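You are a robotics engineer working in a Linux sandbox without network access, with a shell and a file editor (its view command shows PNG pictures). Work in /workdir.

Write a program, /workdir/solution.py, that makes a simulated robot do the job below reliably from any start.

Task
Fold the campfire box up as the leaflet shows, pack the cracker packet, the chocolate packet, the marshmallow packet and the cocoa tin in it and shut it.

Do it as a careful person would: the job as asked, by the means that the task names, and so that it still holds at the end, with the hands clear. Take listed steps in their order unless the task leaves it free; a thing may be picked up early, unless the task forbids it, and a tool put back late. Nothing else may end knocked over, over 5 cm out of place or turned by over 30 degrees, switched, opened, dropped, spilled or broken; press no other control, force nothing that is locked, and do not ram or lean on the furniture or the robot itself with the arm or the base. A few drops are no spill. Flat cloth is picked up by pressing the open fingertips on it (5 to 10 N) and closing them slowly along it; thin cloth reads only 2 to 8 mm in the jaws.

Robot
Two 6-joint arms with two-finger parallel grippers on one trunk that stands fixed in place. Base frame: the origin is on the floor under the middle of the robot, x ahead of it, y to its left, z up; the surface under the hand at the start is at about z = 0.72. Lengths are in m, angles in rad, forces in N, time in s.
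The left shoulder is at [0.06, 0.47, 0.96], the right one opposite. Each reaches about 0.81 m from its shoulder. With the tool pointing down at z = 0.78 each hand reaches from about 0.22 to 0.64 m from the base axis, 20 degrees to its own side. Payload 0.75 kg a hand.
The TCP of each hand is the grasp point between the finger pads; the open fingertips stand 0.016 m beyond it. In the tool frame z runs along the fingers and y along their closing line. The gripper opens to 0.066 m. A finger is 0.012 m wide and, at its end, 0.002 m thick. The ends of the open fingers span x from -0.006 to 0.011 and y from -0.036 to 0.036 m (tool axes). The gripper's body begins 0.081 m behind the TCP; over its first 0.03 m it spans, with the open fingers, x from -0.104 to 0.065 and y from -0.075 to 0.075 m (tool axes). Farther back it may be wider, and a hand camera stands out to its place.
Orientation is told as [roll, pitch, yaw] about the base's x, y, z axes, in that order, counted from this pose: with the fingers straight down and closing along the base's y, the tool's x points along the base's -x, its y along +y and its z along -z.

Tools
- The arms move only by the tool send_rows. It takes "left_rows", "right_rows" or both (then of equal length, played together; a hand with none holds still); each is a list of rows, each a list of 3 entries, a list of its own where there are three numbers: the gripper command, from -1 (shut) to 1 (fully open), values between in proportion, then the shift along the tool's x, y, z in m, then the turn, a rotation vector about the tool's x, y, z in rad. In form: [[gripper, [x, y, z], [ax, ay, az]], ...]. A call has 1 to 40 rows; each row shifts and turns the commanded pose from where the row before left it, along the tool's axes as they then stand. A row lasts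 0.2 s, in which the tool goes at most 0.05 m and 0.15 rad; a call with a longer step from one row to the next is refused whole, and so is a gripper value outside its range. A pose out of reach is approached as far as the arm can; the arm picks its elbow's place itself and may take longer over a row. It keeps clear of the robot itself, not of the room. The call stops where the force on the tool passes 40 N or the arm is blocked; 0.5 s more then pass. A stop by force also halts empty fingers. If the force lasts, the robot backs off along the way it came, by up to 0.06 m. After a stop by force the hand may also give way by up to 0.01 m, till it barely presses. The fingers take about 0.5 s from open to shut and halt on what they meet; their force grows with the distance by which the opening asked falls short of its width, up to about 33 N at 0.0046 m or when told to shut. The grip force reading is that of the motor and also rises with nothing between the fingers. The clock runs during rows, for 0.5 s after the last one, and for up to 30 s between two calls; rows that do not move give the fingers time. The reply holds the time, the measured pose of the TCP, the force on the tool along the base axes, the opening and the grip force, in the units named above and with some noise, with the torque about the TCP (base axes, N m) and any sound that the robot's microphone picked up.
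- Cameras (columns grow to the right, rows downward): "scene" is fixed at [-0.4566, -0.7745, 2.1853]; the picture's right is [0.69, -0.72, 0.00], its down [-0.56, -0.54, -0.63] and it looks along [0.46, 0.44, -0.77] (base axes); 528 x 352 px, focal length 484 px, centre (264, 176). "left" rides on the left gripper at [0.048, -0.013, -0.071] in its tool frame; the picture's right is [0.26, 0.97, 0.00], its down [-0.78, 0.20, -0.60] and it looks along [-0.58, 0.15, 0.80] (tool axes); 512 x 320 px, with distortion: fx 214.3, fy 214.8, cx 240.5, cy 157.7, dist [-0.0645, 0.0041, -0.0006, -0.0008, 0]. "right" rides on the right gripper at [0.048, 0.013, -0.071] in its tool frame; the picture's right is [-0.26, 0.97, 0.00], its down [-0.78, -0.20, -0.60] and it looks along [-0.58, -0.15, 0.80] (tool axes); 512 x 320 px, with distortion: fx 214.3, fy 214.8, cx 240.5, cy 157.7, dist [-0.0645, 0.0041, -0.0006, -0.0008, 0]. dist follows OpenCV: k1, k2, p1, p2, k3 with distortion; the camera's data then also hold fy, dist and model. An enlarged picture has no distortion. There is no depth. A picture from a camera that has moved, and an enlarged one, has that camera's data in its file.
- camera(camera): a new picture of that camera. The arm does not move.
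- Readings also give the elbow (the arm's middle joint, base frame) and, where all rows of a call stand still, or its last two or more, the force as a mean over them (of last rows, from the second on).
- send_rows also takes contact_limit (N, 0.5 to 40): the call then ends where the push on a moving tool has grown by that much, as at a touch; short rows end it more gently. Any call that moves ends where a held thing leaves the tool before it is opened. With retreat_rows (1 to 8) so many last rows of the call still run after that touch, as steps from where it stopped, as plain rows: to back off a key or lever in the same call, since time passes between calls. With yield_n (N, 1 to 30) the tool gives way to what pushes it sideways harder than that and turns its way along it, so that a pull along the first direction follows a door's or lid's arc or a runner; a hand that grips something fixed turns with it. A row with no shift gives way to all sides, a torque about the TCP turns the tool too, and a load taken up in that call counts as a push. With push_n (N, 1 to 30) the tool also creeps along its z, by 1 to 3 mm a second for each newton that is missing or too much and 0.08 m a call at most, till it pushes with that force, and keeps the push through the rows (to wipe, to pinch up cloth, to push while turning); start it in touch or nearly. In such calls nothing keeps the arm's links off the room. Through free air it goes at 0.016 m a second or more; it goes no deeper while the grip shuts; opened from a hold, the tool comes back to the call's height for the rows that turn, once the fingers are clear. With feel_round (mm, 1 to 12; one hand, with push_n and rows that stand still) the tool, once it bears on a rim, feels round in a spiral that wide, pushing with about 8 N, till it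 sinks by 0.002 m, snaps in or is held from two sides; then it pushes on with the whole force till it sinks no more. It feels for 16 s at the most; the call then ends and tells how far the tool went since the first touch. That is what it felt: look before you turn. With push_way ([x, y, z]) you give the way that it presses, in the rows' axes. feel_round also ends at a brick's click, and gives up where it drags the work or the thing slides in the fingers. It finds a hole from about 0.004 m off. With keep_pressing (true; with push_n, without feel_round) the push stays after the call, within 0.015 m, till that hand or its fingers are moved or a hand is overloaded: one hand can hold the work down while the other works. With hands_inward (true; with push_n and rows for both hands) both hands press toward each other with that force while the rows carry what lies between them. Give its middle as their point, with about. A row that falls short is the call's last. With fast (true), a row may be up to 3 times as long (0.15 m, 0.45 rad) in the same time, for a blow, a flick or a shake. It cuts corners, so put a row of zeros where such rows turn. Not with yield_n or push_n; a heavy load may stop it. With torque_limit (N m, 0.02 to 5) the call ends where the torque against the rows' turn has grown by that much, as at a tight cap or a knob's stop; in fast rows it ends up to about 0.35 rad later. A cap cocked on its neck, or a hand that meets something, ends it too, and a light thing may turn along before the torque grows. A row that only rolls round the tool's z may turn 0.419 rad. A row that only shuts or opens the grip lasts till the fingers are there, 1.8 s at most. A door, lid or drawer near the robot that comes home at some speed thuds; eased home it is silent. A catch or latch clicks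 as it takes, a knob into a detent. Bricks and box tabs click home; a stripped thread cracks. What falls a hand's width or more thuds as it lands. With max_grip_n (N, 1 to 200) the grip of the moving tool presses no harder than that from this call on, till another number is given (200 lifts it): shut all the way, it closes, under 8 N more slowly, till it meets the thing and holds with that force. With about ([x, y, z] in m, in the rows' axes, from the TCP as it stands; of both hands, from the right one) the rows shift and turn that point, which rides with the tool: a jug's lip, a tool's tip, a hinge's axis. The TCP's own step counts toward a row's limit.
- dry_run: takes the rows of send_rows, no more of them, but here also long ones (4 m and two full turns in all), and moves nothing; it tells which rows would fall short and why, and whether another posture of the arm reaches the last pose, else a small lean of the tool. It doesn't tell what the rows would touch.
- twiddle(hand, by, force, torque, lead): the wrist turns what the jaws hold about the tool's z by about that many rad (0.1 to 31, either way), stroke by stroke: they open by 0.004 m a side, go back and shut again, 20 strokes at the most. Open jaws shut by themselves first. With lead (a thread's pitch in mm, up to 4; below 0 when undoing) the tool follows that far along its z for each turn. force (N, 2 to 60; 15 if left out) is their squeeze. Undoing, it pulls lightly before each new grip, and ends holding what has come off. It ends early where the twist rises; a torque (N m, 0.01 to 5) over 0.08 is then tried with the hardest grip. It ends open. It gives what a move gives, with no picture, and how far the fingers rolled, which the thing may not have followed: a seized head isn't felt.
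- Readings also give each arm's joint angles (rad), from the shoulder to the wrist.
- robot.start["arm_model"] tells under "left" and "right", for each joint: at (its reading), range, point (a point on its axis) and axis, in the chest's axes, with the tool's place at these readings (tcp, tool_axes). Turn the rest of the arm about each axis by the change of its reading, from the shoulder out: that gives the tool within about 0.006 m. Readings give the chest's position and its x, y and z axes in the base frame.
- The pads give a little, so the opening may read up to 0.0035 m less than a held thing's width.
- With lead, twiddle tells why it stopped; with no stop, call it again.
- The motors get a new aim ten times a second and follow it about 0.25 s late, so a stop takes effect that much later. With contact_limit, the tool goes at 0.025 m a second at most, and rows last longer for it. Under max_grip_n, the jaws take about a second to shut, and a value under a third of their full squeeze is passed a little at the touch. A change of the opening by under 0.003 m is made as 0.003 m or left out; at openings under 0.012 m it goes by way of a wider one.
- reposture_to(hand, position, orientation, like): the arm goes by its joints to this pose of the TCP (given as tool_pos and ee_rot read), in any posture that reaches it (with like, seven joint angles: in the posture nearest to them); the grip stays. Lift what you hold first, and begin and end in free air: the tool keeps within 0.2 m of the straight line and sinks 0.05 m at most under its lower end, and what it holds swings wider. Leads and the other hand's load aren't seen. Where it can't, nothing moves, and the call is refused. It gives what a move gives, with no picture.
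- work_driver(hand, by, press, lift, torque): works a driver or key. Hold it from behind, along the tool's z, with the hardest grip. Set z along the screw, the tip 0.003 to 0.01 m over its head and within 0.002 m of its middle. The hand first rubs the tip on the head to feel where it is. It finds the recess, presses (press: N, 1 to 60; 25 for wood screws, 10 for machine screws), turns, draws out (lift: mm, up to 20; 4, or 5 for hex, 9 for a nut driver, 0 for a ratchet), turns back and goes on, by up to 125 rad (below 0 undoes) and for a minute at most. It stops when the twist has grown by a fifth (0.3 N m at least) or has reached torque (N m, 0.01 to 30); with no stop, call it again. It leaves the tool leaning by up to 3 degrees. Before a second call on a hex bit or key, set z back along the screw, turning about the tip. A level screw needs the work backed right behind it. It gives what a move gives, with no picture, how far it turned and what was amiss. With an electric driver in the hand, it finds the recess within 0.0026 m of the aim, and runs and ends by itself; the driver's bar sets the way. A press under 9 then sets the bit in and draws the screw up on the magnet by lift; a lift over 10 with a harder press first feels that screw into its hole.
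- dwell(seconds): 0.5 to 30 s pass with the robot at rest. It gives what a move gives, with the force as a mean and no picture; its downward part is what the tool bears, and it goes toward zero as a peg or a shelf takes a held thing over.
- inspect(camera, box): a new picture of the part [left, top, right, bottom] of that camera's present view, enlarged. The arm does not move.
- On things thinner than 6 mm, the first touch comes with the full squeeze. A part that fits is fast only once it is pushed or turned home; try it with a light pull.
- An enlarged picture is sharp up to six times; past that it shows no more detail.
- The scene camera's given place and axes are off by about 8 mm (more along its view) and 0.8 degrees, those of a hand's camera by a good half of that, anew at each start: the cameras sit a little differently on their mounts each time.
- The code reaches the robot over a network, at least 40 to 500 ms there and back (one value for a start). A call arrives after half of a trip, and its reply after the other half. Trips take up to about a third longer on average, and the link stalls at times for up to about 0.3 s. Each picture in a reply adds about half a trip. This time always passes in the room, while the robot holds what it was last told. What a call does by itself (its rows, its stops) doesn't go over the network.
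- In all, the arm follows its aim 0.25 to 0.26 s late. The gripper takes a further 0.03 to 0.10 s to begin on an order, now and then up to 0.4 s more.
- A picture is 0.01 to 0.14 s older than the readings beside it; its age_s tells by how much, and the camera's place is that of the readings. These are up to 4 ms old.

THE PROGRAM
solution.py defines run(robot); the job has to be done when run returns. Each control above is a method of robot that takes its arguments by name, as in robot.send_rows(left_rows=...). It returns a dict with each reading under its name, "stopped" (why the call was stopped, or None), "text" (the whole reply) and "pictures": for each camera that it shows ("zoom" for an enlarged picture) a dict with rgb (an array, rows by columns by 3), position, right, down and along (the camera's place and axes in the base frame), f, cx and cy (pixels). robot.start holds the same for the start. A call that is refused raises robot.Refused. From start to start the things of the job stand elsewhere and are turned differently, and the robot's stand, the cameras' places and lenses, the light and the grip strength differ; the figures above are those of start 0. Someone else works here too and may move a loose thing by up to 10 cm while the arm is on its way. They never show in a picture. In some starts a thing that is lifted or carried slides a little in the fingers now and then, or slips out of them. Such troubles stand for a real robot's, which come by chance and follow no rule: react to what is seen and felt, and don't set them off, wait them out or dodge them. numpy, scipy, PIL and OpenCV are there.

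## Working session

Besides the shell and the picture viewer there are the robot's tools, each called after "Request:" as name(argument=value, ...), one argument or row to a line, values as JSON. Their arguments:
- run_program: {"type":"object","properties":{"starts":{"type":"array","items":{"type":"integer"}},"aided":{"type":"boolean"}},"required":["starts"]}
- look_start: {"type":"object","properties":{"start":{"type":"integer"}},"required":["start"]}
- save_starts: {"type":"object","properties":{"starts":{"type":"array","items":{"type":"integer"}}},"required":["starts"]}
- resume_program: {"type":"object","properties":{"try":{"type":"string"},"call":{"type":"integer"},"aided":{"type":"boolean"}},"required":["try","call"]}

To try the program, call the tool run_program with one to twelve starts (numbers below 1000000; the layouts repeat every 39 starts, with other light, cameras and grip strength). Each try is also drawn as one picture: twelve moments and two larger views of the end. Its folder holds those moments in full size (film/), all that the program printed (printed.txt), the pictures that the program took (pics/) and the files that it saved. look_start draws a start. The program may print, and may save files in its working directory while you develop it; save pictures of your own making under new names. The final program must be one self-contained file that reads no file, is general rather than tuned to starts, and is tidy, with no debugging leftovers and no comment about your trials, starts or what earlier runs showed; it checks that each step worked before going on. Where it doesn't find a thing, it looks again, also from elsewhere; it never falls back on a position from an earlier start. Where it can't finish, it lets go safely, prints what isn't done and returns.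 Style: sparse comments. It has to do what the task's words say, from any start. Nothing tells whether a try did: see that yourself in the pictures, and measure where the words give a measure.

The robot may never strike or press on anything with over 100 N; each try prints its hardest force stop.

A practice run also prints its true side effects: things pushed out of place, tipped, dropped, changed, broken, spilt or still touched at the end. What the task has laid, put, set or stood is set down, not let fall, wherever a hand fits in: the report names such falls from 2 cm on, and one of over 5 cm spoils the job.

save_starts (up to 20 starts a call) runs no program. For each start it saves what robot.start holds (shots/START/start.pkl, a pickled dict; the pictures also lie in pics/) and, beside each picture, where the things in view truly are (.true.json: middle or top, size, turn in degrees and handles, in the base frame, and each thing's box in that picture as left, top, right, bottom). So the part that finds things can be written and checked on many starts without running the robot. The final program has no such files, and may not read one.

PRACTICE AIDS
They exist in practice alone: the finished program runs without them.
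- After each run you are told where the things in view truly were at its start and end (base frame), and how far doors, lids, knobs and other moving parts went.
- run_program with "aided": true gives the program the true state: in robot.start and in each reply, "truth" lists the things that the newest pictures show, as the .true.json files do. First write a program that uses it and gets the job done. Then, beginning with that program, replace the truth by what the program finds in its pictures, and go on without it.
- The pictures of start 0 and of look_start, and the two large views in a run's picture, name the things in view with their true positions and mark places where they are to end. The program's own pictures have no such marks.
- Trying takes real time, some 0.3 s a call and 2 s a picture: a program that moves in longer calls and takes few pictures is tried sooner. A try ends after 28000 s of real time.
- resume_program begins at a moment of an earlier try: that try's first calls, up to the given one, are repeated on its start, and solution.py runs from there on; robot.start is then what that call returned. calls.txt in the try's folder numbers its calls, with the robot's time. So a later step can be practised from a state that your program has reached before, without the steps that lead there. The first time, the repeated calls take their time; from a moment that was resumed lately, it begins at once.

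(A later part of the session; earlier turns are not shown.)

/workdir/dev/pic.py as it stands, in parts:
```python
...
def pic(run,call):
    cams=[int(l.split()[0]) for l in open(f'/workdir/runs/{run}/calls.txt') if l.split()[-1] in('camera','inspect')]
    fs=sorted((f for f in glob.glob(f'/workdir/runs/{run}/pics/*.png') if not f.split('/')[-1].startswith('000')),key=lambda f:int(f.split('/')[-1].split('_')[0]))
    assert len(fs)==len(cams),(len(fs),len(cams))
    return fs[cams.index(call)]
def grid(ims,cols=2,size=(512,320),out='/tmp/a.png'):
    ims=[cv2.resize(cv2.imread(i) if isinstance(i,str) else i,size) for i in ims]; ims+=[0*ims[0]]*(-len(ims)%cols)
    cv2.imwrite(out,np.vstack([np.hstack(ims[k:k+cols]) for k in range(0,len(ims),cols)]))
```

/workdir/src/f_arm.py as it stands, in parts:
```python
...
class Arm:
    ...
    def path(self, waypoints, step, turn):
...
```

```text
truly, at the end (base frame, m): campfire box middle [0.412, -0.018, 0.721], turned -1.0 degrees; cracker packet middle [0.392, 0.022, 0.737], turned -3.0 degrees; campfire box inside top [0.412, -0.017, 0.723], turned -1.0 degrees; chocolate packet middle [0.445, -0.046, 0.732], turned -2.0 degrees; cocoa tin middle [0.468, 0.017, 0.737], turned -46.0 degrees; campfire box left side middle [0.321, -0.016, 0.747], turned to 89.6 degrees (shut 90.0, open 0.0); campfire box left lid wing middle [0.327, -0.012, 0.75], turned to 95.5 degrees (shut 90.0, open 0.0); campfire box wall top middle [0.41, -0.102, 0.771], turned to 92.8 degrees (shut 90.0, open 0.0); campfire box front wall middle [0.41, -0.105, 0.747], turned to 89.4 degrees (shut 90.0, open 0.0); campfire box inner wall middle [0.411, -0.098, 0.747], turned to 86.4 degrees (shut 90.0, open 0.0); campfire box lid flap middle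 [0.411, -0.094, 0.747], turned to 86.0 degrees (shut 90.0, open 0.0); campfire box lid middle [0.413, -0.011, 0.77], turned to 93.8 degrees (shut 90.0, open 0.0)
truly, parts that move: campfire box lid turns from 90 (shut) to 0 (open) degrees: 0 at the start, -0.1 to 93.8 on the way, 93.8 at the end; campfire box back wall turns from 90 (shut) to 0 (open) degrees: -0 at the start, -0.7 to 90.5 on the way, 87.6 at the end; campfire box left lid wing turns from 90 (shut) to 0 (open) degrees: 0 at the start, 0 to 160.8 on the way, 95.5 at the end; campfire box left back ear turns from 90 (shut) to 0 (open) degrees: 0 at the start, -54.5 to 163.2 on the way, 89.4 at the end; campfire box lid flap turns from 90 (shut) to 0 (open) degrees: 0 at the start, 0 to 107.3 on the way, 86 at the end; campfire box right lid wing turns from 90 (shut) to 0 (open) degrees: 0 at the start, 0 to 157.3 on the way, 93.5 at the end; campfire box right back ear turns from 90 (shut) to 0 (open) degrees: 0 at the start, -56 to 172 on the way, 89.4 at the end; campfire box right front ear turns from 90 (shut) to 0 (open) degrees: -0 at the start, -54.8 to 172 on the way, 89.6 at the end
The box is folded, packed and shut.

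start 397: the program ran to its end; ended at 2657 s after 1242 calls; force stops 0; side effects: none; picture: runs/092_start397/film.png
truly, at the start (base frame, m): campfire box middle [0.418, 0.036, 0.721], turned -8.0 degrees; cracker packet middle [0.662, -0.3, 0.734], turned 116.0 degrees; campfire box inside top [0.418, 0.038, 0.723], turned -8.0 degrees; chocolate packet middle [0.463, -0.38, 0.729], turned 87.0 degrees; marshmallow packet middle [0.355, 0.424, 0.734], turned 136.0 degrees; cocoa tin middle [0.574, 0.41, 0.734], turned -64.0 degrees; campfire box left back ear middle [0.317, 0.162, 0.721], turned to 0.0 degrees (shut 90.0, open 0.0); campfire box left front ear middle [0.288, -0.06, 0.721], turned to -0.0 degrees (shut 90.0, open 0.0); campfire box left side middle [0.303, 0.052, 0.721], turned to 0.0 degrees (shut 90.0, open 0.0); campfire box left lid wing middle [0.342, 0.27, 0.721], turned to 0.0 degrees (shut 90.0, open 0.0); campfire box back wall middle [0.433, 0.147, 0.721], turned to -0.0 degrees (shut 90.0, open 0.0); campfire box front wall middle [0.404, -0.075, 0.721], turned to -0.0 degrees (shut 90.0, open 0.0); campfire box wall top middle [0.4, -0.103, 0.721], turned to -0.0 degrees (shut 90.0, open 0.0); campfire box inner wall middle [0.396, -0.13, 0.721], turned to -0.0 degrees (shut 90.0, open 0.0); campfire box lid middle [0.447, 0.253, 0.721], turned to 0.0 degrees (shut 90.0, open 0.0); campfire box right back ear middle [0.548, 0.131, 0.721], turned to 0.0 degrees (shut 90.0, open 0.0)
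truly, at the end (base frame, m): campfire box middle [0.393, -0.004, 0.721], turned -1.0 degrees; cracker packet middle [0.366, 0.032, 0.737], turned 0.0 degrees; campfire box inside top [0.393, -0.003, 0.723], turned -1.0 degrees; chocolate packet middle [0.423, -0.032, 0.732], turned -1.0 degrees; cocoa tin middle [0.447, 0.027, 0.737], turned -96.0 degrees; campfire box left back ear middle [0.331, 0.08, 0.747], turned to 89.4 degrees (shut 90.0, open 0.0); campfire box left lid wing middle [0.307, 0.001, 0.751], turned to 94.7 degrees (shut 90.0, open 0.0); campfire box left side middle [0.301, -0.003, 0.747], turned to 89.9 degrees (shut 90.0, open 0.0); campfire box back wall middle [0.394, 0.083, 0.747], turned to 87.6 degrees (shut 90.0, open 0.0); long log middle [0.344, -0.94, 0.729], turned 0.0 degrees; campfire box lid middle [0.393, 0.003, 0.77], turned to 93.3 degrees (shut 90.0, open 0.0)
truly, parts that move: campfire box left back ear turns from 90 (shut) to 0 (open) degrees: 0 at the start, -50 to 163.9 on the way, 89.4 at the end; campfire box left front ear turns from 90 (shut) to 0 (open) degrees: -0 at the start, -49.6 to 157.9 on the way, 89.6 at the end; campfire box left side turns from 90 (shut) to 0 (open) degrees: 0 at the start, 0 to 153.5 on the way, 89.9 at the end; campfire box left lid wing turns from 90 (shut) to 0 (open) degrees: 0 at the start, 0 to 159.2 on the way, 94.7 at the end; campfire box back wall turns from 90 (shut) to 0 (open) degrees: -0 at the start, -0.6 to 90.5 on the way, 87.6 at the end; campfire box front wall turns from 90 (shut) to 0 (open) degrees: -0 at the start, -0.1 to 91.2 on the way, 89.4 at the end; campfire box wall top turns from 90 (shut) to 0 (open) degrees: -0 at the start, -0 to 98.1 on the way, 89.9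 at the end; campfire box inner wall turns from 90 (shut) to 0 (open) degrees: -0 at the start, -0 to 109.3 on the way, 89.3 at the end
The box is folded, packed and shut.

start 399: the program ran to its end; ended at 2275 s after 1159 calls; force stops 1, the hardest at 40 N; side effects: none; picture: runs/092_start399/film.png
truly, at the start (base frame, m): campfire box middle [0.389, -0.027, 0.721], turned 4.0 degrees; cracker packet middle [0.514, -0.362, 0.734], turned -89.0 degrees; campfire box inside top [0.389, -0.025, 0.723], turned 4.0 degrees; chocolate packet middle [0.392, -0.342, 0.729], turned -27.0 degrees; marshmallow packet middle [0.636, 0.292, 0.734], turned 155.0 degrees; cocoa tin middle [0.46, 0.385, 0.734], turned 32.0 degrees; campfire box wall top middle [0.398, -0.167, 0.721], turned to -0.0 degrees (shut 90.0, open 0.0); campfire box inner wall middle [0.4, -0.194, 0.721], turned to -0.0 degrees (shut 90.0, open 0.0); campfire box front wall middle [0.396, -0.138, 0.721], turned to -0.0 degrees (shut 90.0, open 0.0); campfire box lid middle [0.374, 0.191, 0.721], turned to 0.0 degrees (shut 90.0, open 0.0); campfire box left front ear middle [0.28, -0.147, 0.721], turned to -0.0 degrees (shut 90.0, open 0.0); campfire box back wall middle [0.381, 0.085, 0.721], turned to -0.0 degrees (shut 90.0, open 0.0); campfire box right lid wing middle [0.48, 0.201, 0.721], turned to 0.0 degrees (shut 90.0, open 0.0); campfire box left lid wing middle [0.268, 0.187, 0.721], turned to 0.0 degrees (shut 90.0, open 0.0); campfire box right front ear middle [0.512, -0.131, 0.721], turned to -0.0 degrees (shut 90.0, open 0.0); campfire box lid flap middle [0.368, 0.293, 0.721], turned to 0.0 degrees (shut 90.0, open 0.0)
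truly, at the end (base frame, m): campfire box middle [0.392, -0.019, 0.721], turned -2.0 degrees; cracker packet middle [0.371, 0.018, 0.737], turned 178.0 degrees; campfire box inside top [0.392, -0.017, 0.723], turned -2.0 degrees; chocolate packet middle [0.423, -0.046, 0.732], turned -3.0 degrees; cocoa tin middle [0.449, 0.014, 0.737], turned -1.0 degrees
truly, parts that move: campfire box wall top turns from 90 (shut) to 0 (open) degrees: -0 at the start, -0 to 97.8 on the way, 90.2 at the end; campfire box inner wall turns from 90 (shut) to 0 (open) degrees: -0 at the start, -0 to 110.6 on the way, 89 at the end; campfire box front wall turns from 90 (shut) to 0 (open) degrees: -0 at the start, -0.1 to 91.1 on the way, 89.4 at the end; campfire box lid turns from 90 (shut) to 0 (open) degrees: 0 at the start, -0.2 to 93.6 on the way, 93.6 at the end; campfire box left front ear turns from 90 (shut) to 0 (open) degrees: -0 at the start, -27.8 to 172 on the way, 89.6 at the end; campfire box back wall turns from 90 (shut) to 0 (open) degrees: -0 at the start, -1.2 to 90.5 on the way, 87.6 at the end; campfire box right lid wing turns from 90 (shut) to 0 (open) degrees: 0 at the start, 0 to 162.7 on the way, 95.5 at the end; campfire box left lid wing turns from 90 (shut) to 0 (open) degrees: 0 at the start, 0 to 154 on the way, 91.7 at the end
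The box is folded, packed and shut.

start 402: the program ran to its end; ended at 2620 s after 1286 calls; force stops 0; side effects: none; picture: runs/092_start402/film.png
truly, at the start (base frame, m): campfire box middle [0.367, 0.038, 0.721], turned 12.0 degrees; cracker packet middle [0.615, -0.229, 0.734], turned 164.0 degrees; campfire box inside top [0.366, 0.04, 0.723], turned 12.0 degrees; chocolate packet middle [0.359, -0.272, 0.729], turned 131.0 degrees; marshmallow packet middle [0.618, 0.459, 0.734], turned -41.0 degrees; cocoa tin middle [0.561, 0.35, 0.734], turned 36.0 degrees; campfire box right lid wing middle [0.424, 0.278, 0.721], turned to 0.0 degrees (shut 90.0, open 0.0); campfire box right back ear middle [0.457, 0.172, 0.721], turned to 0.0 degrees (shut 90.0, open 0.0); campfire box left front ear middle [0.277, -0.096, 0.721], turned to -0.0 degrees (shut 90.0, open 0.0); campfire box wall top middle [0.397, -0.098, 0.721], turned to -0.0 degrees (shut 90.0, open 0.0); campfire box inner wall middle [0.402, -0.126, 0.721], turned to -0.0 degrees (shut 90.0, open 0.0); campfire box front wall middle [0.39, -0.071, 0.721], turned to -0.0 degrees (shut 90.0, open 0.0); campfire box lid middle [0.32, 0.252, 0.721], turned to 0.0 degrees (shut 90.0, open 0.0); campfire box lid flap middle [0.299, 0.351, 0.721], turned to 0.0 degrees (shut 90.0, open 0.0); campfire box back wall middle [0.343, 0.148, 0.721], turned to -0.0 degrees (shut 90.0, open 0.0); campfire box left side middle [0.253, 0.014, 0.721], turned to 0.0 degrees (shut 90.0, open 0.0)
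truly, at the end (base frame, m): campfire box middle [0.414, -0.01, 0.721], turned 0.0 degrees; cracker packet middle [0.389, 0.029, 0.737], turned -180.0 degrees; campfire box inside top [0.414, -0.009, 0.723], turned 0.0 degrees; chocolate packet middle [0.447, -0.037, 0.732], turned 0.0 degrees; marshmallow packet middle [0.366, -0.04, 0.737], turned 0.0 degrees; cocoa tin middle [0.472, 0.023, 0.737], turned 35.0 degrees; long log middle [0.344, -0.89, 0.729], turned 0.0 degrees; long log middle [0.344, -0.941, 0.729], turned 0.0 degrees; short log middle [0.525, -0.89, 0.729], turned 0.0 degrees
truly, parts that move: campfire box right lid wing turns from 90 (shut) to 0 (open) degrees: 0 at the start, 0 to 155.3 on the way, 92.5 at the end; campfire box right back ear turns from 90 (shut) to 0 (open) degrees: 0 at the start, -38 to 172 on the way, 89.4 at the end; campfire box left front ear turns from 90 (shut) to 0 (open) degrees: -0 at the start, -27.8 to 157.1 on the way, 89.6 at the end; campfire box wall top turns from 90 (shut) to 0 (open) degrees: -0 at the start, -0.1 to 97.8 on the way, 90.9 at the end; campfire box inner wall turns from 90 (shut) to 0 (open) degrees: -0 at the start, -0.2 to 109.6 on the way, 88.2 at the end; campfire box front wall turns from 90 (shut) to 0 (open) degrees: -0 at the start, -0.1 to 91.2 on the way, 89.4 at the end; campfire box lid turns from 90 (shut) to 0 (open) degrees: 0 at the start, -1.3 to 92.6 on the way, 92.6 at the end; campfire box lid flap turns from 90 (shut) to 0 (open) degrees: 0 at the start, 0 to 108.7 on the way, 87.1 at the end
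The box is folded, packed and shut.

start 403: the program ran to its end; ended at 2365 s after 1116 calls; force stops 0; side effects: none; picture: runs/092_start403/film.png
truly, at the start (base frame, m): campfire box middle [0.466, 0.004, 0.721], turned -3.0 degrees; cracker packet middle [0.642, -0.325, 0.734], turned 53.0 degrees; campfire box inside top [0.466, 0.006, 0.723], turned -3.0 degrees; chocolate packet middle [0.383, -0.305, 0.729], turned -78.0 degrees; marshmallow packet middle [0.656, 0.338, 0.734], turned -101.0 degrees; cocoa tin middle [0.354, 0.445, 0.734], turned -46.0 degrees; campfire box left lid wing middle [0.372, 0.231, 0.721], turned to 0.0 degrees (shut 90.0, open 0.0); campfire box left front ear middle [0.344, -0.102, 0.721], turned to -0.0 degrees (shut 90.0, open 0.0); campfire box left back ear middle [0.356, 0.122, 0.721], turned to 0.0 degrees (shut 90.0, open 0.0); campfire box lid middle [0.478, 0.222, 0.721], turned to 0.0 degrees (shut 90.0, open 0.0); campfire box back wall middle [0.472, 0.116, 0.721], turned to -0.0 degrees (shut 90.0, open 0.0); campfire box inner wall middle [0.457, -0.164, 0.721], turned to -0.0 degrees (shut 90.0, open 0.0); campfire box wall top middle [0.459, -0.136, 0.721], turned to -0.0 degrees (shut 90.0, open 0.0); campfire box front wall middle [0.46, -0.107, 0.721], turned to -0.0 degrees (shut 90.0, open 0.0); campfire box left side middle [0.35, 0.011, 0.721], turned to 0.0 degrees (shut 90.0, open 0.0); campfire box lid flap middle [0.484, 0.324, 0.721], turned to 0.0 degrees (shut 90.0, open 0.0)
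truly, at the end (base frame, m): campfire box middle [0.397, -0.02, 0.721], turned -3.0 degrees; cracker packet middle [0.372, 0.015, 0.737], turned -4.0 degrees; campfire box inside top [0.397, -0.018, 0.723], turned -3.0 degrees; chocolate packet middle [0.432, -0.052, 0.732], turned 176.0 degrees; marshmallow packet middle [0.357, -0.048, 0.737], turned 177.0 degrees; cocoa tin middle [0.454, 0.01, 0.737], turned -109.0 degrees; campfire box left lid wing middle [0.314, 0.055, 0.835], turned to 89.3 degrees (shut 90.0, open 0.0); campfire box lid flap middle [0.401, 0.05, 0.933], turned to -45.7 degrees (shut 90.0, open 0.0); campfire box left back ear middle [0.338, 0.068, 0.747], turned to 87.1 degrees (shut 90.0, open 0.0); campfire box lid middle [0.402, 0.069, 0.838], turned to 57.2 degrees (shut 90.0, open 0.0); campfire box left side middle [0.305, -0.015, 0.747], turned to 89.8 degrees (shut 90.0, open 0.0); campfire box back wall middle [0.403, 0.082, 0.742], turned to 52.8 degrees (shut 90.0, open 0.0); long log middle [0.344, -0.94, 0.729], turned 0.0 degrees
truly, parts that move: campfire box left lid wing turns from 90 (shut) to 0 (open) degrees: 0 at the start, 0 to 155.8 on the way, 89.3 at the end; campfire box left front ear turns from 90 (shut) to 0 (open) degrees: -0 at the start, -34.2 to 163.8 on the way, 89.6 at the end; campfire box left back ear turns from 90 (shut) to 0 (open) degrees: 0 at the start, -34.7 to 162.5 on the way, 87.1 at the end; campfire box lid turns from 90 (shut) to 0 (open) degrees: 0 at the start, -1.2 to 95.2 on the way, 57.2 at the end; campfire box back wall turns from 90 (shut) to 0 (open) degrees: -0 at the start, -0.9 to 90.5 on the way, 52.8 at the end; campfire box inner wall turns from 90 (shut) to 0 (open) degrees: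 -0 at the start, -0 to 109.4 on the way, 85.3 at the end; campfire box wall top turns from 90 (shut) to 0 (open) degrees: -0 at the start, -0 to 98.3 on the way, 93.9 at the end; campfire box front wall turns from 90 (shut) to 0 (open) degrees: -0 at the start, -0 to 90.8 on the way, 89.5 at the end
Stopped: something is in the way. Not done: shutting the lid.

start 404: the program ran to its end; ended at 2508 s after 1167 calls; force stops 0; side effects: none; picture: runs/092_start404/film.png
truly, at the start (base frame, m): campfire box middle [0.482, 0.033, 0.721], turned -14.0 degrees; cracker packet middle [0.556, -0.444, 0.734], turned -133.0 degrees; campfire box inside top [0.483, 0.035, 0.723], turned -14.0 degrees; chocolate packet middle [0.542, -0.248, 0.729], turned -118.0 degrees; marshmallow packet middle [0.513, 0.473, 0.734], turned -117.0 degrees; cocoa tin middle [0.331, 0.317, 0.734], turned 129.0 degrees; campfire box left back ear middle [0.395, 0.169, 0.721], turned to 0.0 degrees (shut 90.0, open 0.0); campfire box left lid wing middle [0.431, 0.274, 0.721], turned to 0.0 degrees (shut 90.0, open 0.0); campfire box back wall middle [0.509, 0.142, 0.721], turned to -0.0 degrees (shut 90.0, open 0.0); campfire box lid middle [0.534, 0.245, 0.721], turned to 0.0 degrees (shut 90.0, open 0.0); campfire box left side middle [0.369, 0.061, 0.721], turned to 0.0 degrees (shut 90.0, open 0.0); campfire box left front ear middle [0.342, -0.049, 0.721], turned to -0.0 degrees (shut 90.0, open 0.0); campfire box inner wall middle [0.442, -0.13, 0.721], turned to -0.0 degrees (shut 90.0, open 0.0); campfire box wall top middle [0.449, -0.103, 0.721], turned to -0.0 degrees (shut 90.0, open 0.0); campfire box lid flap middle [0.558, 0.344, 0.721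], turned to 0.0 degrees (shut 90.0, open 0.0); campfire box front wall middle [0.456, -0.075, 0.721], turned to -0.0 degrees (shut 90.0, open 0.0)
truly, at the end (base frame, m): campfire box middle [0.407, -0.008, 0.721], turned 1.0 degrees; cracker packet middle [0.382, 0.027, 0.737], turned -179.0 degrees; campfire box inside top [0.407, -0.007, 0.723], turned 1.0 degrees; chocolate packet middle [0.436, -0.035, 0.732], turned -179.0 degrees; cocoa tin middle [0.462, 0.028, 0.737], turned 69.0 degrees; campfire box left side middle [0.316, -0.01, 0.747], turned to 90.1 degrees (shut 90.0, open 0.0); campfire box left lid wing middle [0.321, -0.005, 0.749], turned to 93.9 degrees (shut 90.0, open 0.0); campfire box wall top middle [0.408, -0.092, 0.771], turned to 93.8 degrees (shut 90.0, open 0.0); campfire box front wall middle [0.409, -0.095, 0.747], turned to 89.5 degrees (shut 90.0, open 0.0); campfire box inner wall middle [0.408, -0.088, 0.746], turned to 85.4 degrees (shut 90.0, open 0.0); campfire box lid flap middle [0.408, -0.083, 0.745], turned to 85.3 degrees (shut 90.0, open 0.0); campfire box lid middle [0.407, -0.001, 0.769], turned to 94.4 degrees (shut 90.0, open 0.0)
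truly, parts that move: campfire box left back ear turns from 90 (shut) to 0 (open) degrees: 0 at the start, -61.4 to 166.9 on the way, 89.5 at the end; campfire box left lid wing turns from 90 (shut) to 0 (open) degrees: 0 at the start, 0 to 157.8 on the way, 93.9 at the end; campfire box back wall turns from 90 (shut) to 0 (open) degrees: -0 at the start, -0.5 to 90.5 on the way, 87.6 at the end; campfire box lid turns from 90 (shut) to 0 (open) degrees: 0 at the start, -0.2 to 94.4 on the way, 94.4 at the end; campfire box left side turns from 90 (shut) to 0 (open) degrees: 0 at the start, 0 to 157 on the way, 90.1 at the end; campfire box left front ear turns from 90 (shut) to 0 (open) degrees: -0 at the start, -61 to 158.6 on the way, 89.6 at the end; campfire box inner wall turns from 90 (shut) to 0 (open) degrees: -0 at the start, -0.1 to 109.5 on the way, 85.4 at the end; campfire box wall top turns from 90 (shut) to 0 (open) degrees: -0 at the start, -0 to 98.3 on the way, 93.8 at the end
The box is folded, packed and shut.

start 405: the program ran to its end; ended at 4636 s after 2209 calls; force stops 0; side effects: none; picture: runs/092_start405/film.png
truly, at the start (base frame, m): campfire box middle [0.458, -0.087, 0.721], turned 20.0 degrees; cracker packet middle [0.554, -0.34, 0.734], turned 70.0 degrees; campfire box inside top [0.458, -0.085, 0.723], turned 20.0 degrees; chocolate packet middle [0.341, -0.371, 0.729], turned -70.0 degrees; marshmallow packet middle [0.679, 0.362, 0.734], turned 122.0 degrees; cocoa tin middle [0.421, 0.321, 0.734], turned 165.0 degrees; campfire box lid middle [0.383, 0.118, 0.721], turned to 0.0 degrees (shut 90.0, open 0.0); campfire box lid flap middle [0.348, 0.214, 0.721], turned to 0.0 degrees (shut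 90.0, open 0.0); campfire box right lid wing middle [0.482, 0.158, 0.721], turned to 0.0 degrees (shut 90.0, open 0.0); campfire box left lid wing middle [0.282, 0.085, 0.721], turned to 0.0 degrees (shut 90.0, open 0.0); campfire box back wall middle [0.42, 0.018, 0.721], turned to -0.0 degrees (shut 90.0, open 0.0); campfire box right back ear middle [0.529, 0.058, 0.721], turned to 0.0 degrees (shut 90.0, open 0.0); campfire box left side middle [0.348, -0.127, 0.721], turned to 0.0 degrees (shut 90.0, open 0.0); campfire box left back ear middle [0.311, -0.022, 0.721], turned to 0.0 degrees (shut 90.0, open 0.0); campfire box left front ear middle [0.387, -0.232, 0.721], turned to -0.0 degrees (shut 90.0, open 0.0); campfire box front wall middle [0.496, -0.192, 0.721], turned to -0.0 degrees (shut 90.0, open 0.0)
truly, at the end (base frame, m): campfire box middle [0.437, -0.002, 0.721], turned 1.0 degrees; cracker packet middle [0.41, 0.035, 0.737], turned -177.0 degrees; campfire box inside top [0.437, 0.0, 0.723], turned 1.0 degrees; chocolate packet middle [0.466, -0.028, 0.732], turned 0.0 degrees; marshmallow packet middle [0.391, -0.031, 0.737], turned -179.0 degrees; cocoa tin middle [0.489, 0.031, 0.737], turned 103.0 degrees; campfire box left side middle [0.345, -0.003, 0.747], turned to 89.9 degrees (shut 90.0, open 0.0); campfire box left lid wing middle [0.35, 0.001, 0.751], turned to 89.5 degrees (shut 90.0, open 0.0); campfire box wall top middle [0.438, -0.085, 0.771], turned to 93.8 degrees (shut 90.0, open 0.0); campfire box front wall middle [0.438, -0.089, 0.747], turned to 89.5 degrees (shut 90.0, open 0.0); campfire box inner wall middle [0.438, -0.082, 0.746], turned to 85.4 degrees (shut 90.0, open 0.0); campfire box lid flap middle [0.438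, -0.077, 0.748], turned to 86.4 degrees (shut 90.0, open 0.0); campfire box lid middle [0.437, 0.005, 0.77], turned to 93.3 degrees (shut 90.0, open 0.0); campfire box left back ear middle [0.372, 0.081, 0.747], turned to 89.4 degrees (shut 90.0, open 0.0)
truly, parts that move: campfire box lid turns from 90 (shut) to 0 (open) degrees: 0 at the start, -1.3 to 93.3 on the way, 93.3 at the end; campfire box lid flap turns from 90 (shut) to 0 (open) degrees: 0 at the start, 0 to 109.1 on the way, 86.4 at the end; campfire box right lid wing turns from 90 (shut) to 0 (open) degrees: 0 at the start, 0 to 159.9 on the way, 94.9 at the end; campfire box left lid wing turns from 90 (shut) to 0 (open) degrees: 0 at the start, 0 to 150.8 on the way, 89.5 at the end; campfire box back wall turns from 90 (shut) to 0 (open) degrees: -0 at the start, -0.3 to 90.5 on the way, 87.5 at the end; campfire box right back ear turns from 90 (shut) to 0 (open) degrees: 0 at the start, -38.5 to 172 on the way, 89.4 at the end; campfire box left side turns from 90 (shut) to 0 (open) degrees: 0 at the start, 0 to 152.5 on the way, 89.9 at the end; campfire box left back ear turns from 90 (shut) to 0 (open) degrees: 0 at the start, -46.1 to 165.1 on the way, 89.4 at the end
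The box is folded, packed and shut.

start 406: the program ran to its end; ended at 2278 s after 1244 calls; force stops 2, the hardest at 40 N; side effects: none; picture: runs/092_start406/film.png
truly, at the start (base frame, m): campfire box middle [0.396, 0.033, 0.721], turned -31.0 degrees; cracker packet middle [0.579, -0.412, 0.734], turned 61.0 degrees; campfire box inside top [0.397, 0.035, 0.723], turned -31.0 degrees; chocolate packet middle [0.452, -0.258, 0.729], turned -17.0 degrees; marshmallow packet middle [0.58, 0.402, 0.734], turned -34.0 degrees; cocoa tin middle [0.347, 0.371, 0.734], turned 7.0 degrees; campfire box inner wall middle [0.309, -0.11, 0.721], turned to -0.0 degrees (shut 90.0, open 0.0); campfire box wall top middle [0.323, -0.086, 0.721], turned to -0.0 degrees (shut 90.0, open 0.0); campfire box front wall middle [0.338, -0.062, 0.721], turned to -0.0 degrees (shut 90.0, open 0.0); campfire box right front ear middle [0.437, -0.124, 0.721], turned to -0.0 degrees (shut 90.0, open 0.0); campfire box left side middle [0.297, 0.094, 0.721], turned to 0.0 degrees (shut 90.0, open 0.0); campfire box left back ear middle [0.355, 0.189, 0.721], turned to 0.0 degrees (shut 90.0, open 0.0); campfire box left front ear middle [0.238, -0.002, 0.721], turned to -0.0 degrees (shut 90.0, open 0.0); campfire box back wall middle [0.454, 0.129, 0.721], turned to -0.0 degrees (shut 90.0, open 0.0); campfire box right side middle [0.496, -0.028, 0.721], turned to 0.0 degrees (shut 90.0, open 0.0); campfire box left lid wing middle [0.421, 0.278, 0.721], turned to 0.0 degrees (shut 90.0, open 0.0)
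truly, at the end (base frame, m): campfire box middle [0.401, -0.014, 0.721], turned -1.0 degrees; cracker packet middle [0.377, 0.02, 0.737], turned 0.0 degrees; campfire box inside top [0.401, -0.013, 0.723], turned -1.0 degrees; chocolate packet middle [0.429, -0.043, 0.732], turned -1.0 degrees; marshmallow packet middle [0.354, -0.047, 0.737], turned -1.0 degrees; cocoa tin middle [0.456, 0.018, 0.737], turned -24.0 degrees; campfire box left back ear middle [0.338, 0.07, 0.747], turned to 89.4 degrees (shut 90.0, open 0.0); campfire box left lid wing middle [0.315, -0.009, 0.751], turned to 94.1 degrees (shut 90.0, open 0.0); campfire box left side middle [0.309, -0.013, 0.747], turned to 89.9 degrees (shut 90.0, open 0.0); campfire box back wall middle [0.402, 0.073, 0.747], turned to 87.5 degrees (shut 90.0, open 0.0); long log middle [0.344, -0.94, 0.729], turned 0.0 degrees; campfire box lid middle [0.401, -0.007, 0.77], turned to 93.2 degrees (shut 90.0, open 0.0)
truly, parts that move: campfire box inner wall turns from 90 (shut) to 0 (open) degrees: -0 at the start, -0 to 108.8 on the way, 88.8 at the end; campfire box wall top turns from 90 (shut) to 0 (open) degrees: -0 at the start, -0 to 98.3 on the way, 90.4 at the end; campfire box front wall turns from 90 (shut) to 0 (open) degrees: -0 at the start, -0.1 to 92.6 on the way, 89.4 at the end; campfire box right front ear turns from 90 (shut) to 0 (open) degrees: -0 at the start, -7.5 to 172 on the way, 89.6 at the end; campfire box left side turns from 90 (shut) to 0 (open) degrees: 0 at the start, 0 to 155.7 on the way, 89.9 at the end; campfire box left back ear turns from 90 (shut) to 0 (open) degrees: 0 at the start, -57.3 to 169.8 on the way, 89.4 at the end; campfire box left front ear turns from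 90 (shut) to 0 (open) degrees: -0 at the start, -56.9 to 158.7 on the way, 89.6 at the end; campfire box back wall turns from 90 (shut) to 0 (open) degrees: -0 at the start, -0.3 to 90.5 on the way, 87.5 at the end
The box is folded, packed and shut.

start 408: the program ran to its end; ended at 2505 s after 1187 calls; force stops 0; side effects: none; picture: runs/092_start408/film.png
truly, at the start (base frame, m): campfire box middle [0.407, -0.177, 0.721], turned 9.0 degrees; cracker packet middle [0.521, -0.47, 0.734], turned 146.0 degrees; campfire box inside top [0.406, -0.175, 0.723], turned 9.0 degrees; chocolate packet middle [0.325, -0.481, 0.729], turned -74.0 degrees; marshmallow packet middle [0.501, 0.343, 0.734], turned 170.0 degrees; cocoa tin middle [0.467, 0.207, 0.734], turned -43.0 degrees; campfire box inner wall middle [0.432, -0.343, 0.721], turned to -0.0 degrees (shut 90.0, open 0.0); campfire box wall top middle [0.428, -0.315, 0.721], turned to -0.0 degrees (shut 90.0, open 0.0); campfire box lid middle [0.374, 0.039, 0.721], turned to 0.0 degrees (shut 90.0, open 0.0); campfire box front wall middle [0.423, -0.287, 0.721], turned to -0.0 degrees (shut 90.0, open 0.0); campfire box left lid wing middle [0.268, 0.026, 0.721], turned to 0.0 degrees (shut 90.0, open 0.0); campfire box left front ear middle [0.308, -0.305, 0.721], turned to -0.0 degrees (shut 90.0, open 0.0); campfire box lid flap middle [0.359, 0.14, 0.721], turned to 0.0 degrees (shut 90.0, open 0.0); campfire box back wall middle [0.39, -0.066, 0.721], turned to -0.0 degrees (shut 90.0, open 0.0); campfire box right lid wing middle [0.479, 0.058, 0.721], turned to 0.0 degrees (shut 90.0, open 0.0); campfire box right front ear middle [0.539, -0.27, 0.721], turned to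 -0.0 degrees (shut 90.0, open 0.0)
truly, at the end (base frame, m): campfire box middle [0.406, -0.008, 0.721], turned -1.0 degrees; cracker packet middle [0.381, 0.028, 0.737], turned 179.0 degrees; campfire box inside top [0.406, -0.006, 0.723], turned -1.0 degrees; chocolate packet middle [0.437, -0.039, 0.732], turned 179.0 degrees; marshmallow packet middle [0.36, -0.038, 0.737], turned 179.0 degrees; cocoa tin middle [0.46, 0.025, 0.737], turned -102.0 degrees; campfire box left side middle [0.314, -0.006, 0.747], turned to 90.0 degrees (shut 90.0, open 0.0); campfire box left lid wing middle [0.318, -0.002, 0.75], turned to 88.6 degrees (shut 90.0, open 0.0); scrap tray middle [0.39, 0.89, 0.731], turned 0.0 degrees; campfire box wall top middle [0.404, -0.091, 0.771], turned to 91.0 degrees (shut 90.0, open 0.0); campfire box front wall middle [0.404, -0.095, 0.747], turned to 89.4 degrees (shut 90.0, open 0.0); campfire box inner wall middle [0.404, -0.088, 0.747], turned to 88.2 degrees (shut 90.0, open 0.0); campfire box lid flap middle [0.404, -0.083, 0.748], turned to 86.2 degrees (shut 90.0, open 0.0); campfire box lid middle [0.406, -0.001, 0.77], turned to 93.5 degrees (shut 90.0, open 0.0); campfire box left back ear middle [0.344, 0.077, 0.746], turned to 89.5 degrees (shut 90.0, open 0.0)
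truly, parts that move: campfire box inner wall turns from 90 (shut) to 0 (open) degrees: -0 at the start, -0 to 109.3 on the way, 88.2 at the end; campfire box wall top turns from 90 (shut) to 0 (open) degrees: -0 at the start, -0 to 98.5 on the way, 91 at the end; campfire box lid turns from 90 (shut) to 0 (open) degrees: 0 at the start, -0.1 to 93.5 on the way, 93.5 at the end; campfire box front wall turns from 90 (shut) to 0 (open) degrees: -0 at the start, -0.1 to 90.6 on the way, 89.4 at the end; campfire box left lid wing turns from 90 (shut) to 0 (open) degrees: 0 at the start, 0 to 149.3 on the way, 88.6 at the end; campfire box left front ear turns from 90 (shut) to 0 (open) degrees: -0 at the start, -44.9 to 160.8 on the way, 89.6 at the end; campfire box lid flap turns from 90 (shut) to 0 (open) degrees: 0 at the start, 0 to 109.6 on the way, 86.2 at the end; campfire box back wall turns from 90 (shut) to 0 (open) degrees: -0 at the start, -0.9 to 90.5 on the way, 87.5 at the end
The box is folded, packed and shut.
```

```bash
cd /workdir; cp -r src /tmp/src_bak_92; cp solution.py dev/solution_092.py; for d in runs/092_*; do echo "$d: $(cat $d/printed.txt | tail -2)"; done; ls runs/092_start391 | head; head -5 runs/092_start391/calls.txt
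```

```text
runs/092_start391: The box is folded, packed and shut.
runs/092_start393: The box is folded, packed and shut.
runs/092_start395: The box is folded, packed and shut.
runs/092_start396: The box is folded, packed and shut.
runs/092_start397: The box is folded, packed and shut.
runs/092_start399: The box is folded, packed and shut.
runs/092_start402: The box is folded, packed and shut.
runs/092_start403: Stopped: something is in the way. Not done: shutting the lid.
runs/092_start404: The box is folded, packed and shut.
runs/092_start405: The box is folded, packed and shut.
runs/092_start406: The box is folded, packed and shut.
runs/092_start408: The box is folded, packed and shut.
calls.txt
film
film.png
pics
printed.txt
solution.py
1 0.9 s send_rows
2 1.9 s reposture_to
3 8.1 s send_rows
4 9.1 s send_rows
5 10.1 s reposture_to
```

View /workdir/runs/092_start403/film.png

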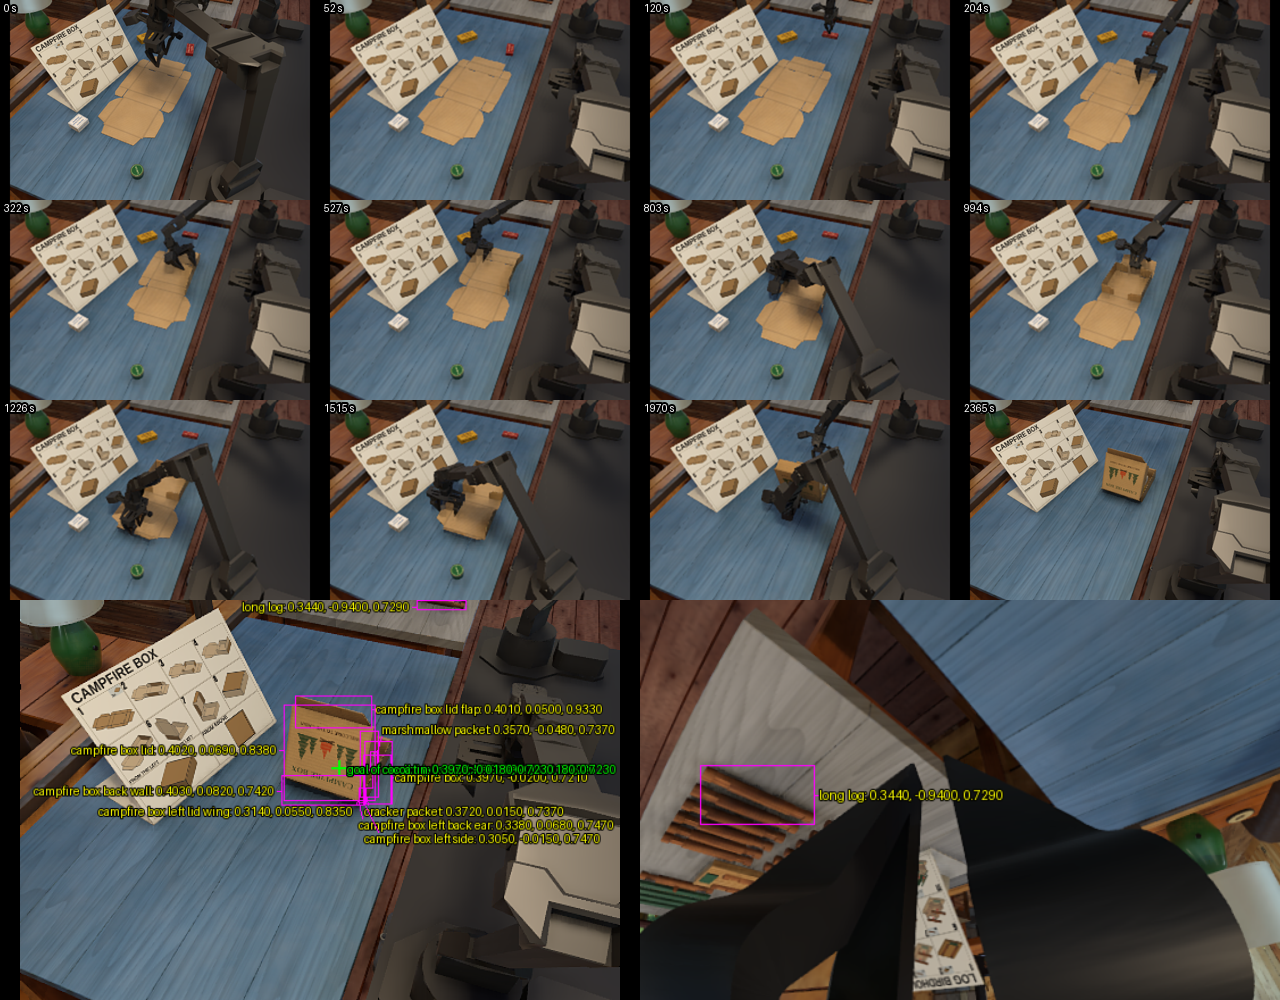

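```bash
cd /workdir; cat dev/pic.py; tail -190 runs/092_start403/calls.txt | awk '{printf "%s:%s:%s ", $1,$2,substr($4,1,4)} END{print ""}'; tail -3 runs/092_start403/calls.txt; ls runs/092_start403/pics | tail -60 | tr '\n' ' '; ls runs/092_start403/film
```

```text
import glob,cv2,numpy as np
def pic(run,call):
    cams=[int(l.split()[0]) for l in open(f'/workdir/runs/{run}/calls.txt') if l.split()[-1] in('camera','inspect')]
    fs=sorted((f for f in glob.glob(f'/workdir/runs/{run}/pics/*.png') if not f.split('/')[-1].startswith('000')),key=lambda f:int(f.split('/')[-1].split('_')[0]))
    assert len(fs)==len(cams),(len(fs),len(cams))
    return fs[cams.index(call)]
def grid(ims,cols=2,size=(512,320),out='/tmp/a.png'):
    ims=[cv2.resize(cv2.imread(i) if isinstance(i,str) else i,size) for i in ims]; ims+=[0*ims[0]]*(-len(ims)%cols)
    cv2.imwrite(out,np.vstack([np.hstack(ims[k:k+cols]) for k in range(0,len(ims),cols)]))
927:1966.0:send 928:1967.8:send 929:1969.0:send 930:1970.1:send 931:1971.2:send 932:1972.4:send 933:1973.6:send 934:1974.8:send 935:1976.1:send 936:1977.5:send 937:1978.7:send 938:1979.8:send 939:1981.0:send 940:1982.1:send 941:1983.3:send 942:1984.2:send 943:1985.4:send 944:1986.5:send 945:1988.0:send 946:1989.2:send 947:1990.4:send 948:1992.0:send 949:1993.4:send 950:1994.6:send 951:1995.5:send 952:1996.6:send 953:1996.9:came 954:1998.3:send 955:1999.3:send 956:2001.7:send 957:2003.0:send 958:2004.2:send 959:2005.4:send 960:2006.3:send 961:2007.3:send 962:2008.2:send 963:2009.4:send 964:2010.6:send 965:2011.6:send 966:2012.8:send 967:2013.9:send 968:2016.5:send 969:2018.1:send 970:2019.3:send 971:2020.3:send 972:2021.2:send 973:2022.8:send 974:2033.5:dwel 975:2035.1:send 976:2039.9:send 977:2044.9:send 978:2045.1:insp 979:2057.7:send 980:2057.9:came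 981:2067.0:send 982:2067.3:insp 983:2068.3:insp 984:2080.8:send 985:2081.0:came 986:2088.2:send 987:2093.1:send 988:2093.3:came 989:2094.5:send 990:2095.5:send 991:2097.4:send 992:2104.2:send 993:2106.9:send 994:2108.3:send 995:2110.1:send 996:2111.8:send 997:2113.6:send 998:2115.6:send 999:2117.5:send 1000:2119.1:send 1001:2121.0:send 1002:2122.7:send 1003:2123.9:send 1004:2125.6:send 1005:2127.0:send 1006:2127.9:send 1007:2129.1:send 1008:2130.2:send 1009:2131.4:send 1010:2132.6:send 1011:2134.2:send 1012:2135.6:send 1013:2136.7:send 1014:2137.8:send 1015:2139.0:send 1016:2140.0:send 1017:2141.7:send 1018:2143.5:send 1019:2145.3:send 1020:2149.9:send 1021:2150.8:send 1022:2151.8:repo 1023:2156.4:send 1024:2156.6:insp 1025:2157.6:insp 1026:2170.1:send 1027:2170.3:came 1028:2177.5:send 1029:2186.8:send 1030:2188.1:send 1031:2188.4:came 1032:2192.1:send 1033:2194.3:send 1034:2195.2:send 1035:2197.8:send 1036:2198.0:came 1037:2207.1:send 1038:2208.1:send 1039:2212.7:send 1040:2212.9:came 1041:2214.2:send 1042:2215.1:send 1043:2217.1:send 1044:2223.8:send 1045:2226.5:send 1046:2227.9:send 1047:2229.6:send 1048:2231.4:send 1049:2233.1:send 1050:2235.1:send 1051:2237.1:send 1052:2239.1:send 1053:2241.0:send 1054:2242.6:send 1055:2243.8:send 1056:2245.5:send 1057:2246.7:send 1058:2247.6:send 1059:2248.8:send 1060:2249.9:send 1061:2251.1:send 1062:2252.2:send 1063:2253.8:send 1064:2255.1:send 1065:2256.3:send 1066:2257.4:send 1067:2258.6:send 1068:2259.6:send 1069:2261.3:send 1070:2263.4:send 1071:2265.2:send 1072:2269.8:send 1073:2270.8:send 1074:2271.8:repo 1075:2276.2:send 1076:2276.4:insp 1077:2277.3:insp 1078:2289.7:send 1079:2289.9:came 1080:2297.1:send 1081:2302.1:send 1082:2302.3:came 1083:2303.5:send 1084:2304.4:send 1085:2306.4:send 1086:2313.1:send 1087:2315.9:send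 1088:2317.3:send 1089:2319.1:send 1090:2320.8:send 1091:2322.6:send 1092:2324.5:send 1093:2326.5:send 1094:2328.3:send 1095:2330.4:send 1096:2332.0:send 1097:2333.4:send 1098:2335.2:send 1099:2336.3:send 1100:2337.3:send 1101:2338.5:send 1102:2339.7:send 1103:2340.9:send 1104:2342.2:send 1105:2343.8:send 1106:2345.1:send 1107:2346.2:send 1108:2347.4:send 1109:2348.5:send 1110:2349.5:send 1111:2351.3:send 1112:2353.1:send 1113:2355.4:send 1114:2359.8:send 1115:2364.2:send 1116:2364.4:insp 
1114 2359.8 s send_rows
1115 2364.2 s send_rows
1116 2364.4 s inspect
861_left.json 861_left.png 869_left.json 869_left.png 870_zoom.json 870_zoom.png 882_left.json 882_left.png 883_zoom.json 883_zoom.png 884_left.json 884_left.png 887_right.json 887_right.png 889_zoom.json 889_zoom.png 892_right.json 892_right.png 894_right.json 894_right.png 902_right.json 902_right.png 903_zoom.json 903_zoom.png 915_right.json 915_right.png 916_zoom.json 916_zoom.png 917_right.json 917_right.png 919_zoom.json 919_zoom.png 921_left.json 921_left.png 925_left.json 925_left.png 939_left.json 939_left.png 942_left.json 942_left.png 944_left.json 944_left.png 952_left.json 952_left.png 953_zoom.json 953_zoom.png 965_left.json 965_left.png 966_zoom.json 966_zoom.png 967_left.json 967_left.png 969_zoom.json 969_zoom.png 970_zoom.json 970_zoom.png 972_right.json 972_right.png 977_left.json 977_left.png 00_0s.png
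01_52s.png
02_120s.png
03_204s.png
04_322s.png
05_527s.png
06_803s.png
07_994s.png
08_1226s.png
09_1515s.png
10_1970s.png
11_2365s.png
```

```bash
cd /workdir; python - <<'E'
import sys; sys.path.insert(0,'dev')
from pic import *
r='092_start403'
cams=[int(l.split()[0]) for l in open(f'runs/{r}/calls.txt') if l.split()[-1] in('camera','inspect')]
print(cams[-22:])
grid([pic(r,953),f'runs/{r}/film/10_1970s.png',pic(r,978),pic(r,980),pic('092_start404',[int(l.split()[0]) for l in open('runs/092_start404/calls.txt') if l.split()[-1] in('camera','inspect')][-3]),pic(r,cams[cams.index(953)-1])],2,(640,400))
E
```

```text
[903, 904, 906, 911, 953, 978, 980, 982, 983, 985, 988, 1024, 1025, 1027, 1031, 1036, 1040, 1076, 1077, 1079, 1082, 1116]
```

View /tmp/a.png

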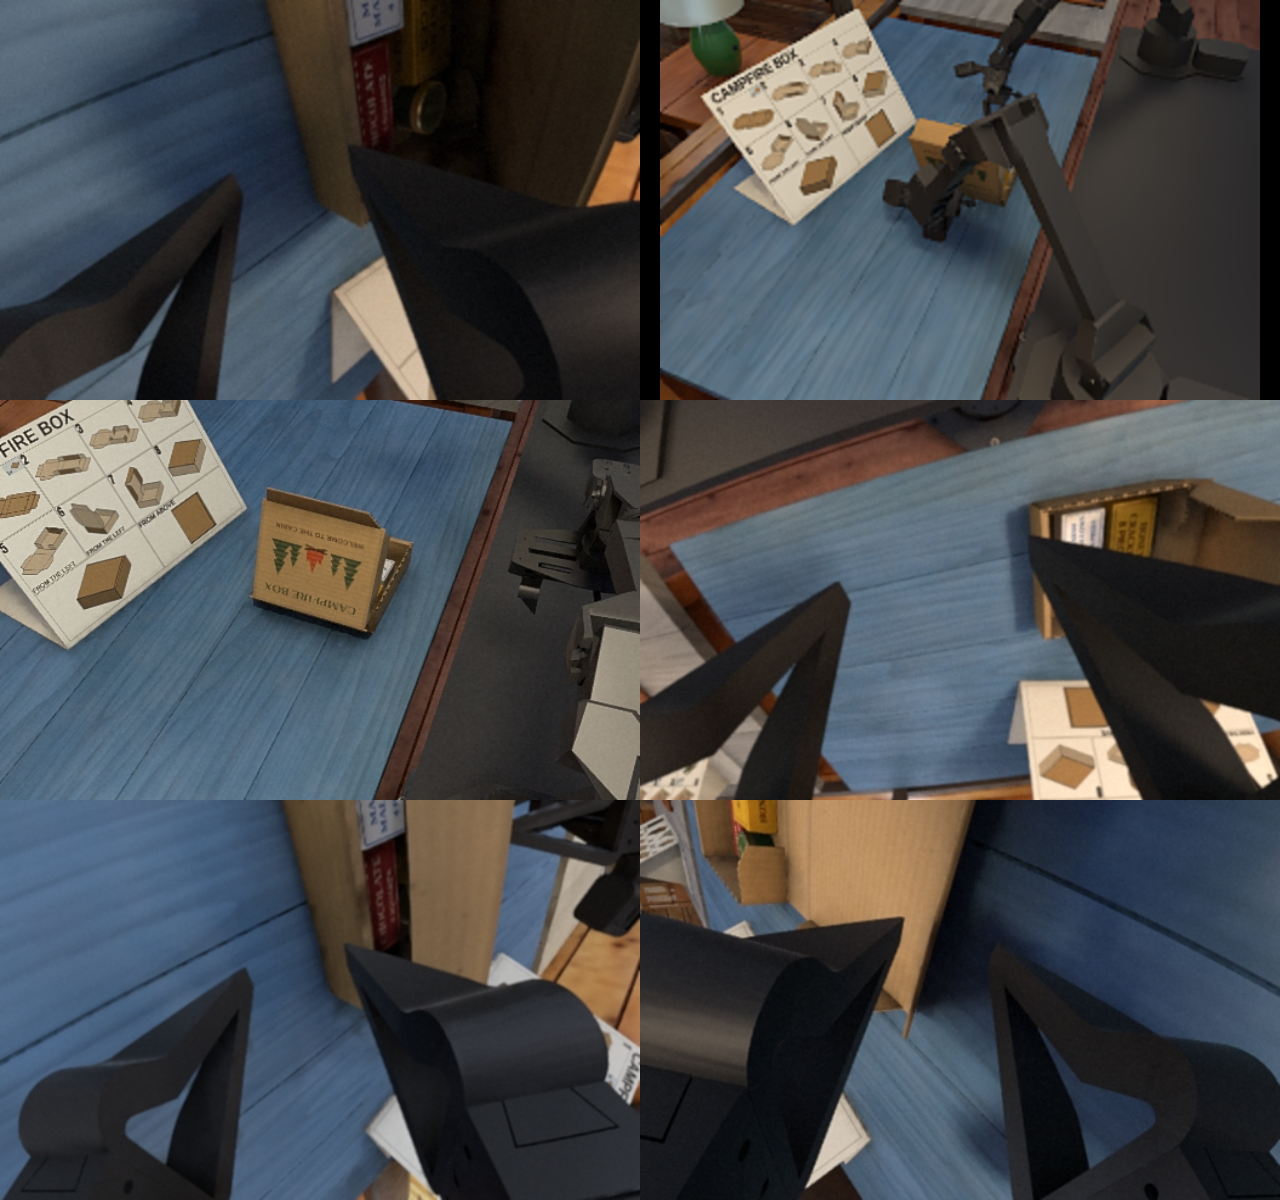

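```bash
cd /workdir; python - <<'E'
import sys; sys.path.insert(0,'dev')
from pic import *
ims=[]
for s in (403,391,393,395,396,397,399,402,405,406,408,404):
    r=f'092_start{s}'
    L=[l.split() for l in open(f'runs/{r}/calls.txt')]
    dw=[int(l[0]) for l in L if l[-1]=='dwell']
    d=974 if s==403 else dw[-1]
    c=max(int(l[0]) for l in L if l[-1]=='camera' and int(l[0])<d)
    im=cv2.imread(pic(r,c)); im=(255*(im/255.)**0.6).astype('u1'); cv2.putText(im,f'{s} {c}',(5,25),0,0.8,(0,255,255),2); ims.append(im)
grid(ims,3,(448,280))
E
```

```text
(no output)
```

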